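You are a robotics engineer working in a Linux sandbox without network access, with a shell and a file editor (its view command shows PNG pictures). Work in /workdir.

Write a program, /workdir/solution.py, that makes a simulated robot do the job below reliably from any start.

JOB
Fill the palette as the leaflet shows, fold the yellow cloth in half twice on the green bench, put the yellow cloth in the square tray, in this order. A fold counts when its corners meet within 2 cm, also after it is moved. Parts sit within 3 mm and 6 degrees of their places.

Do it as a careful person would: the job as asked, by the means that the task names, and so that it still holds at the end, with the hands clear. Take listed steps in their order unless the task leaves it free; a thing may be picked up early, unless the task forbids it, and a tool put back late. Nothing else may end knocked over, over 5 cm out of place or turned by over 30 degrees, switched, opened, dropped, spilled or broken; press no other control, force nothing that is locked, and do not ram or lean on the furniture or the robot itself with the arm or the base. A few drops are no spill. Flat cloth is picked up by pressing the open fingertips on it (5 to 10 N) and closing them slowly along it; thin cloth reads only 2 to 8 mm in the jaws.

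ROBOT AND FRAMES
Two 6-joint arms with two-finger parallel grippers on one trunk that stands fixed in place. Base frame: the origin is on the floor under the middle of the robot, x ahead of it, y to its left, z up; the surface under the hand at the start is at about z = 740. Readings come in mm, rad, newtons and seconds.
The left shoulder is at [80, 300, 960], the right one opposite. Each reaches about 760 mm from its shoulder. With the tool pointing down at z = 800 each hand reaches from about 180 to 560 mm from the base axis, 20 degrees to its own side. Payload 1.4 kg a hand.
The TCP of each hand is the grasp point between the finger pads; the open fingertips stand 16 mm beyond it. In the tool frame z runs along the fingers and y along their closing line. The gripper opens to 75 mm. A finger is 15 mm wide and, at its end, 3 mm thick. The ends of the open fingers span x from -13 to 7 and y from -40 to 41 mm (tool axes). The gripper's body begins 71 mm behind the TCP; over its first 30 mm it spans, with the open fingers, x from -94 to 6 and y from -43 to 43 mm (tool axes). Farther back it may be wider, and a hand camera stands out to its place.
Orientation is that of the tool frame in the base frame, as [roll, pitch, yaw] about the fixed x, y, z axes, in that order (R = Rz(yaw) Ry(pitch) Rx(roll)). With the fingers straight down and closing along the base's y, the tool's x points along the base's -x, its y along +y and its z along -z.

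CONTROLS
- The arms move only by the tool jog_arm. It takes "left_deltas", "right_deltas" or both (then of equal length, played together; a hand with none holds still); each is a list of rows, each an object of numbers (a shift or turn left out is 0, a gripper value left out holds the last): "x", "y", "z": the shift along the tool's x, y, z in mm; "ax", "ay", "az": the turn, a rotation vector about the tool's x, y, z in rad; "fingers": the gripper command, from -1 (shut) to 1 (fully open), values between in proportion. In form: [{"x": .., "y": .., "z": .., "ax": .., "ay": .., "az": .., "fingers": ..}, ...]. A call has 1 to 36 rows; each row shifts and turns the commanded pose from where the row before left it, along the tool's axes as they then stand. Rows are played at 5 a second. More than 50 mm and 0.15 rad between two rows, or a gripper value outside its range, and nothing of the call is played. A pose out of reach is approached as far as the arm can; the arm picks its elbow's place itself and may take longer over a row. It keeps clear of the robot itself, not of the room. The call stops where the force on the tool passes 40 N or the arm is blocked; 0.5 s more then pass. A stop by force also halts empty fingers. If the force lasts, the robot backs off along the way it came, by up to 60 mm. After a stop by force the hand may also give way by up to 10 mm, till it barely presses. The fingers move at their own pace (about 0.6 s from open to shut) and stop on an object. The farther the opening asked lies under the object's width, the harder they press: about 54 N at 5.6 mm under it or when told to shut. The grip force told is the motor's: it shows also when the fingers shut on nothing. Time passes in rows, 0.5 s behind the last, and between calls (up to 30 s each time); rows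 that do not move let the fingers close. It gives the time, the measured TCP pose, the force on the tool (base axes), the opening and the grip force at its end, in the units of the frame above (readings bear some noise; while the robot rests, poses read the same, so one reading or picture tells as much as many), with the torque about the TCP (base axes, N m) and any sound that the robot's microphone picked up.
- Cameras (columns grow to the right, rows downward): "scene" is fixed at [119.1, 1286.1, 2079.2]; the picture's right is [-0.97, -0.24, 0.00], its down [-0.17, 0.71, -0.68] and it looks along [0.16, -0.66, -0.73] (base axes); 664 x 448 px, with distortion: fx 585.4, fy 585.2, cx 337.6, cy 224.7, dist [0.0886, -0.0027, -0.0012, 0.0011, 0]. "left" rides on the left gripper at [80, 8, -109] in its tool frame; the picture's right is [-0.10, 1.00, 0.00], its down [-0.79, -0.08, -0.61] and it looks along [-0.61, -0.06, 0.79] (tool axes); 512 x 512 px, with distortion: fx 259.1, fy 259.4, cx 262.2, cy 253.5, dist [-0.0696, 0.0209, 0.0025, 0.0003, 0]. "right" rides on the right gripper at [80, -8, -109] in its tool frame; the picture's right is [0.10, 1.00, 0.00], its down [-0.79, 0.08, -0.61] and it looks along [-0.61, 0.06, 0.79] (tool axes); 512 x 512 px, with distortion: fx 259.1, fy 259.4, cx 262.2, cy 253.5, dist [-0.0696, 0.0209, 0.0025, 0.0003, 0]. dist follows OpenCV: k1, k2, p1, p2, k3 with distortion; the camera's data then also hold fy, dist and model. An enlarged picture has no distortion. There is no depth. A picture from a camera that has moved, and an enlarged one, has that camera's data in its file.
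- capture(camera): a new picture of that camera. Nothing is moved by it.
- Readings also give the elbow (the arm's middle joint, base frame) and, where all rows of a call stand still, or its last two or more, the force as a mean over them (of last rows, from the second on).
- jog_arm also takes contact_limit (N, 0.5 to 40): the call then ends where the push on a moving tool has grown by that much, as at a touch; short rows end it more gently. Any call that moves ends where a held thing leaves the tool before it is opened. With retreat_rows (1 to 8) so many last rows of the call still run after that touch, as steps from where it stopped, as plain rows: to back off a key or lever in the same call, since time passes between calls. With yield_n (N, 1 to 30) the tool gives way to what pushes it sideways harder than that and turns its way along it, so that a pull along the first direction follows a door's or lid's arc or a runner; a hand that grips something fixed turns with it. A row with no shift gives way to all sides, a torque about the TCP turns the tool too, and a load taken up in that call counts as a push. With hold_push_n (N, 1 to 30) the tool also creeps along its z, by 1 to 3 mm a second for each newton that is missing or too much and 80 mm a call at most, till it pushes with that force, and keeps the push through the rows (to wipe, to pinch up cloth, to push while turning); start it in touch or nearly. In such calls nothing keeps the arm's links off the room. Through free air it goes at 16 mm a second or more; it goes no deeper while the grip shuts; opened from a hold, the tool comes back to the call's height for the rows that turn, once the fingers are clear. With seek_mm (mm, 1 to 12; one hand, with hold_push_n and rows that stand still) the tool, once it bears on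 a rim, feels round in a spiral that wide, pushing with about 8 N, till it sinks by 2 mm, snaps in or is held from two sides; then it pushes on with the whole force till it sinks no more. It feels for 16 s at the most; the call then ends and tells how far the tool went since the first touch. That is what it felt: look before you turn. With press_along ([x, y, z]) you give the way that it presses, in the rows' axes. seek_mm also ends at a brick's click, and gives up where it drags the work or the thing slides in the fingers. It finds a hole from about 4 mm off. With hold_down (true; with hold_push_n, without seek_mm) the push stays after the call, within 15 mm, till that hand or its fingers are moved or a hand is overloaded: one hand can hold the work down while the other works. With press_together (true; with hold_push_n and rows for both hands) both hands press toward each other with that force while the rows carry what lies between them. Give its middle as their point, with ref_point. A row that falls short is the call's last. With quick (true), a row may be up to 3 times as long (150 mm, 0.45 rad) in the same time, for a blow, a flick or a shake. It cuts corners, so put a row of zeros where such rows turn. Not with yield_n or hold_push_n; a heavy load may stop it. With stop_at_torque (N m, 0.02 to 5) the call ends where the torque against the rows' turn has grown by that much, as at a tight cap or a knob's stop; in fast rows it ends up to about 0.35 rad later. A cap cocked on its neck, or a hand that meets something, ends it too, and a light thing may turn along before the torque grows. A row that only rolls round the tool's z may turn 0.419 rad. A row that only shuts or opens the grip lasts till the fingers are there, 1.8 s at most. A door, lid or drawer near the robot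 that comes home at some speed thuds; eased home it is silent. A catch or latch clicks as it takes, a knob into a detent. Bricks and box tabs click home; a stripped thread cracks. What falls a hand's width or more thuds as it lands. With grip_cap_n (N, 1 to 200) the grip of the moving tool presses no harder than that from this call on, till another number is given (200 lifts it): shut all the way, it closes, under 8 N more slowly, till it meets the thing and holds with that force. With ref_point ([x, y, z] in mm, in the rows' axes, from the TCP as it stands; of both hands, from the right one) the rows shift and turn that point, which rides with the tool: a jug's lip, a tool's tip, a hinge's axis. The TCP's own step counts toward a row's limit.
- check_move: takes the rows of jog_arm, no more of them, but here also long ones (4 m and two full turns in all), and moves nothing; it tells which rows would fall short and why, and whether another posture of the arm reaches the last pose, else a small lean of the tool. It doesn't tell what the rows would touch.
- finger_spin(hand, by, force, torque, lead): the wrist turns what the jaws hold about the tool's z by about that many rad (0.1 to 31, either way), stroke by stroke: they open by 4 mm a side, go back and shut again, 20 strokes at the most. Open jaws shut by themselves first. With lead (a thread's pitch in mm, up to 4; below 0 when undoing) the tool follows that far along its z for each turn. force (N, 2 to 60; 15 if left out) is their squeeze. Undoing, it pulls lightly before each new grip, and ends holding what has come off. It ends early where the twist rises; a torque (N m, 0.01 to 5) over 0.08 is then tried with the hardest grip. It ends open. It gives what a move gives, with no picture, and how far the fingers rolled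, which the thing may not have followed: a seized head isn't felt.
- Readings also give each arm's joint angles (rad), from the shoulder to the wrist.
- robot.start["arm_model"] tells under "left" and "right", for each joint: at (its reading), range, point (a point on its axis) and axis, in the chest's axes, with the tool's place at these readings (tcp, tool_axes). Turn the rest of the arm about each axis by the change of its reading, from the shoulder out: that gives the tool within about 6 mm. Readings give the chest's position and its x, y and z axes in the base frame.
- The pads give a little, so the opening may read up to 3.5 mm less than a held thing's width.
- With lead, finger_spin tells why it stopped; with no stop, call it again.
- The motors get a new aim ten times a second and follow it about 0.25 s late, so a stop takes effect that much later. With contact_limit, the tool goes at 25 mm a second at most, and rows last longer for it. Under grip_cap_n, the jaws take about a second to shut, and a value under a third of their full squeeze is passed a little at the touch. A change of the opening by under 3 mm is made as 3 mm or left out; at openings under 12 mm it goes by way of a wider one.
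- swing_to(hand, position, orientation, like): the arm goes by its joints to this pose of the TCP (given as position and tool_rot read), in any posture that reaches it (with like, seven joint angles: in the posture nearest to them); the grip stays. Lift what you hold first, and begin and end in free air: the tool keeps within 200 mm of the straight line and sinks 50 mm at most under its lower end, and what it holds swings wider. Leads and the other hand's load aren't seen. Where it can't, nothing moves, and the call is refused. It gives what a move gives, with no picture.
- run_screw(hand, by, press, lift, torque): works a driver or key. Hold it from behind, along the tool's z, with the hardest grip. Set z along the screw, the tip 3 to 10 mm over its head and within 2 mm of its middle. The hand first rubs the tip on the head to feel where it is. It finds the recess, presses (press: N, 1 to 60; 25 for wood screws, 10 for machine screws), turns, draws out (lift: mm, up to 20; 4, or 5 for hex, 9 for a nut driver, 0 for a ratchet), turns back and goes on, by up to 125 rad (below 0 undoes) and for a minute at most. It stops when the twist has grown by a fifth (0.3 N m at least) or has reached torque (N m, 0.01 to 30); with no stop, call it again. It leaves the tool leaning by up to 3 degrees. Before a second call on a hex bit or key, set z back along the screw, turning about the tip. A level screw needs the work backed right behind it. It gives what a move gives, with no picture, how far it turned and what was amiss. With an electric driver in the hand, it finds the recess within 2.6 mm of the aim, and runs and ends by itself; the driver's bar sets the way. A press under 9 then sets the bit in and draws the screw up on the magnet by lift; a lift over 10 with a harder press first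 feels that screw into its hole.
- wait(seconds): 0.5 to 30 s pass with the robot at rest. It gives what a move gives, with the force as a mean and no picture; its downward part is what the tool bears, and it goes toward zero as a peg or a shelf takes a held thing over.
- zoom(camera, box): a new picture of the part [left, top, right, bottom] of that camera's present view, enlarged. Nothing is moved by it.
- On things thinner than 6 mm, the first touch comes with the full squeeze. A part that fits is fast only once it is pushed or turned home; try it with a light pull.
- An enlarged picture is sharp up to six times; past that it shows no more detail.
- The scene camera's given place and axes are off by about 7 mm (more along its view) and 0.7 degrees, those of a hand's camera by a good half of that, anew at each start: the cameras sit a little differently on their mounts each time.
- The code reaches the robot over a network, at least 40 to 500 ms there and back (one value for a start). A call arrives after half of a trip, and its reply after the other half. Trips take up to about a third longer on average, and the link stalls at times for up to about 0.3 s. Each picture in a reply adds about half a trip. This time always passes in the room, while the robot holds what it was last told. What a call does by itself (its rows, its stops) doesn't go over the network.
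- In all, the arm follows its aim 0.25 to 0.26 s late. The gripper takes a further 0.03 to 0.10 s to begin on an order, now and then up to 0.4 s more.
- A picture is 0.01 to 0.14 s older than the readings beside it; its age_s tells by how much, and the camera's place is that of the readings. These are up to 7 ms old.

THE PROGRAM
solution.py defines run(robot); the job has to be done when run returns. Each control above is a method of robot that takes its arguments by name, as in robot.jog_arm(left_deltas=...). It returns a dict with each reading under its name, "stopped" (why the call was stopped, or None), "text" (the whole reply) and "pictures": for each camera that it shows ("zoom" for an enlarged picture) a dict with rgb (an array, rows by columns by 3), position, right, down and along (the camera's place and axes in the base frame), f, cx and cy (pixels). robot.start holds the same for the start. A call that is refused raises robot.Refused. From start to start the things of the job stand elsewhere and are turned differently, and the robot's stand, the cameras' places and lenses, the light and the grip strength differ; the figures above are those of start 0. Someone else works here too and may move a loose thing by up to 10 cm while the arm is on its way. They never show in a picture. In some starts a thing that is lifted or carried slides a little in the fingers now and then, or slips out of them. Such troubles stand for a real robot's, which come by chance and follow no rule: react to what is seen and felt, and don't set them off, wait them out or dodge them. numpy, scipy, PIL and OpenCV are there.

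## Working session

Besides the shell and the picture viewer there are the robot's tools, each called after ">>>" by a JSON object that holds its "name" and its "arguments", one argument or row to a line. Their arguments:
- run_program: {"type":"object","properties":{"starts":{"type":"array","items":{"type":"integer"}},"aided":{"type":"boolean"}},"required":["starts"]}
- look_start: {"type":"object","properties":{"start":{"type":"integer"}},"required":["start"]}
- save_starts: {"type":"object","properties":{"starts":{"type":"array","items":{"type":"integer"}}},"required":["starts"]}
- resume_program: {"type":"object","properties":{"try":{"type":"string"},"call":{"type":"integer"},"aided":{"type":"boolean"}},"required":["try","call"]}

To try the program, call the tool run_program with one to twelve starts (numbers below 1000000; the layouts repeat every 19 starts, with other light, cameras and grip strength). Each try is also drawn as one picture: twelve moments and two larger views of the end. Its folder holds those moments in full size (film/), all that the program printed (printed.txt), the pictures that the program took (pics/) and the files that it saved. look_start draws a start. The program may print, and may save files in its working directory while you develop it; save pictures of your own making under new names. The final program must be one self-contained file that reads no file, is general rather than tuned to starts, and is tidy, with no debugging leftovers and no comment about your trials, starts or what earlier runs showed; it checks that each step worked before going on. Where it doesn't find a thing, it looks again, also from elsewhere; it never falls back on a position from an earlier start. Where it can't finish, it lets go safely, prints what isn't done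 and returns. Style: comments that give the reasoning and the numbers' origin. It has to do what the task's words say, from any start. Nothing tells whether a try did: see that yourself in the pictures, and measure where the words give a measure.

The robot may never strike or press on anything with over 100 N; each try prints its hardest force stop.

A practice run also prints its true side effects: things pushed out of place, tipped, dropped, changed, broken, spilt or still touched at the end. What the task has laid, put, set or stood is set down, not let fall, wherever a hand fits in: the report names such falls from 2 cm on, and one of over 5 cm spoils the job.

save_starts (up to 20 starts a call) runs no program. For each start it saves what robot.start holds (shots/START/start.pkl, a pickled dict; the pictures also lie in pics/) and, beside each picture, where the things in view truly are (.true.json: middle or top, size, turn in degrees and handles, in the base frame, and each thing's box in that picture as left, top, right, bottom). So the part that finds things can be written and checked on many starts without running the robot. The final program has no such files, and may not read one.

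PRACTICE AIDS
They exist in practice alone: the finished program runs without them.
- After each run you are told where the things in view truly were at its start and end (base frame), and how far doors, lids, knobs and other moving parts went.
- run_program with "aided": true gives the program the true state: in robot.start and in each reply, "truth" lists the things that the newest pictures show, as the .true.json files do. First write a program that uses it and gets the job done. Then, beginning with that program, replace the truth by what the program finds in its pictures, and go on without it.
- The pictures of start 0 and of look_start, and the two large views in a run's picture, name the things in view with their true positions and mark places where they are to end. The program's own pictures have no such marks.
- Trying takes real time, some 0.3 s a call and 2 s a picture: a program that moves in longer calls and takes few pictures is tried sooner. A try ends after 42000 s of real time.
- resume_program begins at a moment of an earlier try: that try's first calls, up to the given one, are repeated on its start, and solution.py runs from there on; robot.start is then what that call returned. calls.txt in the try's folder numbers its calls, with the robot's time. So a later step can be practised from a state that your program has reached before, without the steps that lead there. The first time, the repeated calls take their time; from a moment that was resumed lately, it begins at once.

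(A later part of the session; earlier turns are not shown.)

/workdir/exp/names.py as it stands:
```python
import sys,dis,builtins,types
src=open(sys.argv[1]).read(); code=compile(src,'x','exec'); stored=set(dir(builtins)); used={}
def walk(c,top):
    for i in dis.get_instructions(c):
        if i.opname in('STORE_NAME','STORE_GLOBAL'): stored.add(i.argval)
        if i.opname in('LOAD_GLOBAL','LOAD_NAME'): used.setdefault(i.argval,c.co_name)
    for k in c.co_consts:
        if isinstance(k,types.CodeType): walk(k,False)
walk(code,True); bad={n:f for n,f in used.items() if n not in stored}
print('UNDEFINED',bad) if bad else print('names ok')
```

```bash
cd /workdir; cat exp/e41.py; cat exp/dev3.py; cat mk3.sh
```

```text
# ironing of the stack on the bench and in the tray
LIMIT[:]=[2500,8,2400]
def seen(F,tag):
    F.cloth=see_cloth(F.rig,F.spot); F.spot=F.cloth.middle; TAG[0]=tag; return F.cloth.frame()[3],*F.cloth.axes()
def main(rig,pal):
    F=ready(rig,pal); arm=rig.left
    if not until(F,lambda:F.folded,5): return
    say('fold1'); seen(F,'check1'); [F.gap_at(a) for a in rig.arms]
    F.fold_again(); say('fold2')
    c,way,far=seen(F,'iron2'); rig.move(rig.right,parked(rig.right))
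    for k,d in enumerate([(30,14),(14,30)][START%2]):
        iron(rig,F.bench,arm,c-way*(3+10*k)+far*d,way); rig.look(arm,c,150); say('iron%d'%d)
    seen(F,'stack'); F.gap_at(arm)
    F.put_in_tray(); say('tray'); c,way,far=seen(F,'intray'); F.gap_at(arm); note('tray at',F.tray[:3,3],TRUTH['square tray']['centre'],TRUTH['square tray']['yaw'])
    rig.move(rig.right,parked(rig.right)); TAG[0]='iron3'
    iron(rig,F.bench,arm,at_height(c-way*3+far*22,TRAY_FLOOR),way); rig.look(arm,c,150); say('iron'); seen(F,'intray'); F.gap_at(arm)


# ---- dev helpers
import pickle,time,os,traceback
np.set_printoptions(precision=1,suppress=True,linewidth=200)
LOG=[]; TAG=['']; _D=dict(centre=[0,0,0],yaw=0,tilt=0,own_corners=[[0,0,0]]*4,lies_open=0,top_z=0); TRUTH={k:dict(_D) for k in ('yellow cloth','square tray','china palette','no paint')}; LIMIT=[6000,60,6500]; TROUBLES=[0]; T0=time.time()
class Spy:
    def __init__(s,robot): s.r=robot; s.start=robot.start; s.Refused=robot.Refused; s.time=robot.start.get('time',0); s.note(robot.start); s.last=robot.start
    def note(s,r):
        for t in r.get('truth') or []:
            if 'centre' in t: TRUTH[t['name']]=t
        s.time=r.get('time',s.time); s.last=r
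        if 'time' in r: s.reading=r
    def __getattr__(s,n):
        f=getattr(s.r,n)
        def g(**k):
            s.calls=s.__dict__.get('calls',0)+1
            if s.time-s.start.get('time',0)>LIMIT[0] or time.time()-T0>LIMIT[2]: raise KeyboardInterrupt('watchdog time')
            if TROUBLES[0]>LIMIT[1]: raise KeyboardInterrupt('watchdog troubles')
            r=f(**k); s.note(r)
            if 'time' in r and 'yellow cloth' in TRUTH: print(s.calls,TAG[0],r['time'],r['left_position'],r['right_position'],r['left_gripper_width'],r['right_gripper_width'],r['left_ft_force'][2],r['right_ft_force'][2],TRUTH['yellow cloth']['own_corners'],file=open('trace.txt','a'))
            odd=[x for x in r if len(x)>22 and 'joint' not in x and 'times' not in x]
            if odd or r.get('stopped'): note('  call',s.calls,n,r.get('stopped'),[(x,r[x]) for x in odd])
            return r
        return g
_look=Rig.look
def look(self,arm,*a):
    v=_look(self,arm,*a)
    LOG.append(dict(cam=arm.name,tag=TAG[0],pic=dict(rgb=v.rgb,f=v.focal[0],fy=v.focal[1],cx=v.centre[0],cy=v.centre[1],dist=v.dist),read=v.read,width=v.width,errors=arm.errors.copy(),given=arm.given_mount,wb=arm.white_balance,
        truth={k:dict(t) for k,t in TRUTH.items()},time=self.robot.time,call=self.robot.__dict__.get('calls',0),poses={a.name:a.pose for a in self.arms},widths={a.name:a.width for a in self.arms}))
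    v.index=len(LOG)-1
    return v
Rig.look=look
class Jpg:
    def __init__(s,a): s.b=cv2.imencode('.jpg',np.ascontiguousarray(a),[cv2.IMWRITE_JPEG_QUALITY,93,cv2.IMWRITE_JPEG_SAMPLING_FACTOR,cv2.IMWRITE_JPEG_SAMPLING_FACTOR_444])[1]
    def __reduce__(s): return cv2.imdecode,(s.b,1)
def save(**k): pickle.dump([dict(l,pic=dict(l['pic'],rgb=Jpg(l['pic']['rgb']))) for l in LOG],open('log.pkl','wb')); pickle.dump(k,open('state.pkl','wb'))
def true_pose(name):
    t=TRUTH[name]; return pose(t['centre'],rot_z(t['yaw']*DEG))
START=int(os.path.basename(os.getcwd()).split('start')[-1].split('_')[0]) if 'start' in os.path.basename(os.getcwd()) else -1
def scene(rig,box=None,tag=None):
    p=(rig.robot.capture(camera='scene')['pictures']['scene'] if box is None else rig.robot.zoom(camera='scene',box=box)['pictures']['zoom'])
    LOG.append(dict(cam='scene',tag=tag or TAG[0],pic=p,truth={k:dict(t) for k,t in TRUTH.items()},time=rig.robot.time,call=rig.robot.calls))
def scene_at(rig,p,size=500,tag=None):
    c=rig.robot.start['pictures']['scene']
    q=apply(inverse(camera_pose(c)),p); u=q[:2]/q[2]*c['f']+[c['cx'],c['cy']]; h=size/2/q[2]*c['f']
    u=np.clip(u,h,[664-h,448-h]); scene(rig,[int(u[0]-h),int(u[1]-h),int(u[0]+h),int(u[1]+h)],tag)
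def own(): return np.array(TRUTH['yellow cloth']['own_corners'])
STATE={}
def note(*a):
    TROUBLES[0]+=str(a[0]).startswith('TROUBLE'); print(*a,file=open('notes.txt','a'))
def pan_errs(pans):
    o=[]
    for p in pans:
        tn=min([k for k in TRUTH if 'paint' in k],key=lambda k:norm(p.middle-TRUTH[k]['centre'])); u=TRUTH[tn]
        o.append(f"{p.hue}/{tn.split()[0]} {p.middle-u['centre']} {np.arccos(p.pose[2,2])/DEG:.0f}/{u['tilt']} {p.shade:.2f}")
    return o
def report(tag):
    C=own(); t=TRUTH['yellow cloth']; D=sorted(norm(C[i]-C[j]) for i in range(4) for j in range(i))
    note(tag,C.astype(int).tolist(),'d',np.round(D).astype(int),t['lies_open'],t['top_z'])
    return D
IDX=[0,1,2,3]
_report=report
def report(tag):
    C=own()
    if tag=='  back':
        o=np.argsort(C[:,2]); h,t=sorted(o[:2],key=lambda i:-C[i,1]),sorted(o[2:],key=lambda i:-C[i,1]); IDX[:]=[h[0],t[0],t[1],h[1]]
    if not IDX or TAG[0].startswith('round'): return _report(tag)
    C=C[IDX]; t=TRUTH['yellow cloth']; D=sorted(norm(C[i]-C[j]) for i in range(4) for j in range(i)); I=lambda v:np.round(v).astype(int).tolist()
    if D[-1]>200: note(tag,'L1',I(C[0]),'2-1',I(C[1]-C[0]),'| L4',I(C[3]),'3-4',I(C[2]-C[3]),'d',I([norm(C[1]-C[0]),norm(C[2]-C[3])]),'top',t['top_z'],'log',len(LOG))
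    else: note(tag,'L1',I(C[0]),'2',I(C[1]-C[0]),'3',I(C[2]-C[0]),'4',I(C[3]-C[0]),'max',I(D[-1]),'top',t['top_z'],'log',len(LOG))
    return D
def trouble(e): note('TROUBLE',e,[(f.name,f.lineno) for f in traceback.extract_tb(e.__traceback__)][1:])
def DEV_HELD(arm): return apply(inverse(arm.pose),own()[IDX][2:]).round().astype(int).tolist()

STORY=[]
def gaps_true():
    C=own(); return sorted(norm(C[i]-C[j]) for i in range(4) for j in range(i))
def DEV_GAP(gaps):
    D=gaps_true(); report('   true'); STORY.append('%s[%s|%d]'%(TAG[0][:2],'/'.join('%.0f'%g for g in gaps),D[-1] if D[-1]<150 else D[1]))
def DEV_SEEN(F):
    c=F.cloth; f=c.frame(); TAG[0]='round' if not F.folded else 'look'; report('SEEN'); TAG[0]='look'
    note('  area %.2f'%(c.area/SIDE**2),c.whole,norm(f-np.roll(f,1,0)),'call',F.rig.robot.calls,'log',len(LOG),'t',F.rig.robot.time,'real',round(time.time()-T0))
    for k in c.corners: note('    ',k.point[:2],'h %.0f doubt %.1f true %.0f'%(k.height,k.doubt,norm(own()[:,:2]-k.point[:2]).min()))
def _mark(cls,name,letter):
    f=getattr(cls,name)
    def g(*a,**k):
        STORY.append(letter)
        try: return f(*a,**k)
        except Disturbed: STORY.append('!'); raise
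    setattr(cls,name,g)
for _n,_l in (('spread','s'),('fetch','fetch'),('open_up','open'),('fold_once','F1'),('fold_again','F2'),('put_in_tray','T')): _mark(Folder,_n,_l)
_plan=Folder.plan_room
def _plan_room(F): STORY.append('pans(t%d,r%d,tr%d)'%(F.rig.robot.time,time.time()-T0,TROUBLES[0])); _plan(F)
Folder.plan_room=_plan_room
def setup(robot,fresh=False):
    "rig with the calibration cached for this start"
    robot=Spy(robot); f=f'/workdir/cal/{START}.pkl'
    if os.path.exists(f) and not fresh:
        c=pickle.load(open(f,'rb'))
        if 'left' not in robot.start.get('pictures',{}) or 'right' not in robot.start['pictures']:
            robot.start=dict(robot.wait(seconds=.5)); robot.start['pictures']={n:dict(p,rgb=np.zeros((512,512,3),'u1')) for n,p in c['pics'].items()}
        rig=Rig(robot)
        for a in rig.arms: a.given_mount=c[a.name]['given']; a.set_errors(c[a.name]['errors']); a.white_balance=c[a.name]['wb']
        return rig,c['pal']
    rig=Rig(robot); TAG[0]='cal'; pal=calibrate(rig)
    pics={n:{k:v for k,v in robot.start['pictures'][n].items() if k!='rgb'} for n in ('left','right')}
    c={a.name:dict(given=a.given_mount,errors=a.errors,wb=a.white_balance) for a in rig.arms}|dict(pal=pal,pics=pics)
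    pickle.dump(c,open('cal.pkl','wb'))
    try: pickle.dump(c,open(f,'wb'))
    except Exception as e: print('cannot cache',e)
    return rig,pal
def dev_clear(F):
    "carries pans that lie in the cloth's place onto the palette"
    rig=F.rig; a=rig.left; k=0
    for n,t in list(TRUTH.items()):
        if 'paint pan' not in n or t['centre'][1]>F.place[1]+SIDE/2+32 or F.bench.grid.sample(F.bench.to_cloth,np.array([t['centre']]))[0]<1 or t['centre'][1]>F.palette[1,3]-112 and t['centre'][1]>F.place[1]+SIDE/2+20: continue
        p=np.array(t['centre'],float); T=stance(F.bench,a,at_height(p,max(744,t['foot_top_z'][1]-12)),t['yaw']*DEG)
        if T is None: continue
        rig.move(a,above(a,BENCH+70),above(a,BENCH+70,T),shifted(T,UP*25),opening=42); rig.play({a:[T]},step=15); rig.fingers([a],0)
        rig.play({a:[above(a,BENCH+70),leaning(a,apply(F.palette,[-60+45*(k%3),25-50*(k//3),0])*[1,1,0]+UP*(BENCH+70),0),leaning(a,apply(F.palette,[-60+45*(k%3),25-50*(k//3),0])*[1,1,0]+UP*(BENCH+24),0)]}); rig.fingers([a],45); k+=1
    rig.move(a,above(a)); note('cleared',k)

RNG=np.random.default_rng(START+1000*int(os.path.basename(os.getcwd())[:3]) if START>=0 else 0)
def say(tag):
    "true corner offsets into the story"
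    C=own()[IDX]; I=lambda v:','.join('%d'%round(x) for x in v); D=gaps_true(); report(tag)
    STORY.append('\n %s '%tag+('%s | %s'%(I(C[1]-C[0]),I(C[2]-C[3])) if D[-1]>150 else '%s | %s | %s = %d'%(I(C[1]-C[0]),I(C[2]-C[0]),I(C[3]-C[0]),D[-1])))
def ready(rig,pal):
    F=Folder(rig,pal); F.plan_room(); dev_clear(F); end=apply(pal,PALETTE_CORNERS)[:,1].min(); by=RIGHTMOST+SIDE/2+ROOM+4-end
    if by>9:
        G=Filler(rig,pal); G.bench=F.bench
        def chk(): 
            rig.move(rig.left,above(rig.left)); rig.robot.capture(camera='scene'); t=TRUTH['china palette']; t=t if t['centre'][0] else dict(centre=pal[:3,3]+[0,by,0],yaw=heading(pal[:3,0])/DEG); d=wrap(2*(t['yaw']*DEG-heading(pal[:3,0])))/2
            G.palette=pose(at_height(t['centre'],PALETTE_TOP),rot_z(d)@pal[:3,:3])
        G.check_palette=chk; G.slide_palette(pal[1,3]+by); F.palette=G.palette; F.plan_room()
    F.move_tray(F.tray_aside,22,.14); return F
def until(F,done,rounds):
    for _ in range(rounds):
        if done(): return True
        try: F.advance(False)
        except Disturbed as e: trouble(e); F.put_down()
    return done()
def run(robot):
    rig=None
    try:
        rig,pal=setup(robot); main(rig,pal)
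    except (Exception,KeyboardInterrupt) as e:
        tb=traceback.extract_tb(e.__traceback__); print('EXC',repr(e)[:150],[(f.name,f.lineno) for f in tb][1:])
    finally:
        print(' '.join(STORY),'| real',round(time.time()-T0),file=open('story.txt','w')); save()
#!/bin/sh
# dev build of an experiment on the cloth
cd /workdir; cat src/[1-8]*.py exp/dev3.py "$@" > solution.py; python3 exp/names.py solution.py
```

```bash
cd /workdir; for d in runs/058_start*; do echo "== $d"; awk '/^iron(14|30) /{l=$0} /slide to|  rim left/{if(l){t=1}} t&&/PLOUGH|TRAY/{print} ' $d/notes.txt | cut -c1-260; grep -E '^iron(14|30) ' $d/notes.txt | tail -1; done
```

```text
== runs/058_start10
  PLOUGH left 36.0 w 2.0 down [1.7 1.  3.4] slid [-3.8  7.9  0.4] lean 0.0 0.34 [[-2, -3, 0], [-3, -3, -1], [-3, -3, 0], [-5, -15, 0]] corner [-57.7 -52.4] held [[72, 131, 31], [81, 116, 27]]
  PLOUGH left 40.0 w 3.2 down [1.5 2.1 3.2] slid [-8.1 19.   1. ] lean 0.0 0.34 [[-9, -14, -1], [-11, -13, -1], [-10, -12, -1], [-8, -15, 2]] corner [-56.3 -57.4] held [[89, 105, 33], [97, 87, 27]]
TRAY L1 [300, -78, 753] 2 [-3, -13, -1] 3 [2, -20, -2] 4 [3, -34, 10] max 36 top 779.0 log 74
iron14 L1 [242, 144, 744] 2 [3, 8, 0] 3 [6, -3, 3] 4 [5, -9, 4] max 18 top 765.0 log 54
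== runs/058_start14
  PLOUGH left 36.0 w 2.3 down [1.2 2.2 3.3] slid [-2.6  7.2  0.5] lean 0.0 0.27 [[-3, 1, 0], [-3, 2, 0], [-3, 2, 1], [-3, 3, -1]] corner [-60.5 -49.9] held [[73, 113, 28], [73, 126, 35]]
TRAY L1 [312, -16, 746] 2 [0, 4, 1] 3 [-6, -11, 1] 4 [-8, -6, 0] max 16 top 767.0 log 68
iron14 L1 [262, 193, 742] 2 [2, 7, 1] 3 [-4, -16, 3] 4 [-7, -4, 0] max 24 top 766.0 log 49
== runs/058_start19
  PLOUGH left 36.0 w 7.0 down [0.8 2.5 3.2] slid [-2.3 14.5  2.2] lean 0.0 0.13 [[-2, -2, 0], [-2, -2, 0], [-3, -1, -1], [-3, -2, -1]] corner [-66.2 -41.3] held [[72, 129, 38], [72, 124, 35]]
TRAY L1 [305, -76, 746] 2 [0, 3, 2] 3 [-7, 0, 5] 4 [-9, 0, 6] max 11 top 764.0 log 73
iron30 L1 [280, 176, 741] 2 [0, 5, 2] 3 [-5, 6, 5] 4 [-4, 1, 7] max 9 top 759.0 log 54
== runs/058_start2
  PLOUGH left 36.0 w 4.4 down [2.5 1.4 3.9] slid [0.3 7.8 0.6] lean 0.0 0.16 [[0, 2, 0], [-1, 2, -1], [-1, 4, 0], [-4, -11, 2]] corner [-66.7 -42.1] held [[67, 142, 34], [74, 125, 27]]
  PLOUGH left 40.0 w 3.1 down [2.  2.3 3.8] slid [-4.4 17.9  0.6] lean 0.0 0.16 [[1, 0, 0], [1, 0, 0], [1, 0, 0], [1, 0, 0]] corner [-65.7 -46.9] held [[63, 124, 37], [73, 106, 29]]
TRAY L1 [304, -23, 747] 2 [3, 2, 2] 3 [9, 2, 3] 4 [-6, -25, 8] max 31 top 770.0 log 62
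iron14 L1 [265, 189, 741] 2 [3, 3, 3] 3 [9, 1, 4] 4 [8, -2, 7] max 11 top 758.0 log 48
== runs/058_start21
  PLOUGH left 36.0 w 6.5 down [2.6 2.1 3.8] slid [-0.3 13.7  1.3] lean 0.0 0.07 [[0, 0, 0], [-1, 0, 0], [0, 0, 0], [-1, 0, 0]] corner [-70.2 -37.1] held [[74, 134, 35], [71, 130, 27]]
TRAY L1 [289, -47, 746] 2 [3, 3, 3] 3 [-5, 2, 5] 4 [-4, 0, 12] max 13 top 762.0 log 61
iron30 L1 [278, 194, 741] 2 [4, 4, 2] 3 [-5, 4, 5] 4 [-1, -1, 13] max 13 top 758.0 log 48
== runs/058_start25
  PLOUGH left 36.0 w 3.0 down [0.4 2.1 4.5] slid [-2.7 15.3  1.2] lean 0.0 0.25 [[1, -3, 0], [0, -2, 0], [0, -3, -1], [-2, -15, 1]] corner [-60.8 -48.6] held [[67, 124, 33], [59, 108, 31]]
TRAY L1 [352, -47, 746] 2 [-4, 5, 2] 3 [4, 4, 6] 4 [7, -7, 7] max 17 top 779.0 log 73
iron30 L1 [281, 168, 741] 2 [-5, 5, 1] 3 [3, 3, 9] 4 [17, 1, 6] max 23 top 765.0 log 54
== runs/058_start28
  PLOUGH left 36.0 w 3.5 down [1.1 1.7 4.8] slid [-13.3  20.4   1. ] lean 0.0 0.27 [[-7, -2, 0], [-7, -2, 0], [-8, -2, 0], [-8, -2, 0]] corner [-60.7 -49. ] held [[59, 123, 43], [67, 117, 40]]
TRAY L1 [315, -67, 746] 2 [-1, 2, 2] 3 [7, 19, 3] 4 [-1, 9, 5] max 20 top 775.0 log 61
iron14 L1 [270, 158, 741] 2 [-2, 6, 2] 3 [7, 23, 3] 4 [1, 14, 5] max 24 top 770.0 log 48
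== runs/058_start38
== runs/058_start44
  PLOUGH left 36.0 w 3.5 down [1.7 2.3 3.6] slid [-2.6 10.8  0.8] lean 0.0 0.17 [[-1, 7, 0], [-1, 7, 0], [-1, 7, 0], [-6, -4, 1]] corner [-65.8 -43.3] held [[62, 141, 36], [68, 126, 31]]
  PLOUGH left 40.0 w 2.9 down [1.  2.  3.5] slid [-5.4 19.3  1.1] lean 0.0 0.17 [[2, 2, 0], [2, 2, 0], [2, 2, 0], [2, 1, 0]] corner [-64.6 -47. ] held [[58, 123, 38], [66, 108, 32]]
TRAY L1 [310, -61, 746] 2 [-1, 2, 2] 3 [8, 3, 4] 4 [-1, -16, 8] max 21 top 768.0 log 68
iron14 L1 [270, 165, 741] 2 [0, 4, 1] 3 [9, 5, 4] 4 [11, 0, 6] max 13 top 761.0 log 54
== runs/058_start47
  PLOUGH left 36.0 w 3.9 down [0.4 1.5 3.5] slid [-7.7 15.4  0.8] lean 0.0 0.24 [[-7, -2, 0], [-9, -2, 0], [-9, -2, 1], [-14, -16, 2]] corner [-61.4 -47.1] held [[73, 129, 38], [81, 115, 30]]
TRAY L1 [312, -66, 747] 2 [1, 4, 1] 3 [-6, 17, 1] 4 [-11, 2, 8] max 18 top 768.0 log 61
iron30 L1 [267, 151, 743] 2 [3, 6, 0] 3 [0, 19, 1] 4 [1, 16, 5] max 19 top 762.0 log 48
== runs/058_start6
  PLOUGH left 36.0 w 10.1 down [1.2 1.2 3.1] slid [-3.6 14.6  0.6] lean 0.0 0.17 [[-1, 0, 0], [0, 1, 0], [-1, 1, 0], [-1, -1, 0]] corner [-65.1 -42.6] held [[67, 128, 36], [65, 129, 33]]
TRAY L1 [303, -55, 746] 2 [-1, 3, 2] 3 [4, 4, 3] 4 [2, -4, 9] max 10 top 765.0 log 79
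iron14 L1 [263, 169, 741] 2 [-1, 4, 2] 3 [5, 4, 3] 4 [7, 7, 6] max 12 top 761.0 log 54
== runs/058_start9
  PLOUGH left 36.0 w 4.7 down [1.5 2.3 4. ] slid [-2.5 14.2  0.6] lean 0.0 0.19 [[-1, 0, 0], [-1, 0, -1], [-2, 0, 0], [-7, -13, 0]] corner [-64.6 -44.7] held [[70, 133, 33], [77, 121, 28]]
TRAY L1 [328, -54, 747] 2 [0, 6, 1] 3 [-5, 5, 5] 4 [-15, -9, 8] max 22 top 765.0 log 61
iron30 L1 [285, 175, 742] 2 [0, 7, 1] 3 [-3, 5, 6] 4 [-3, 4, 9] max 10 top 756.0 log 48
```

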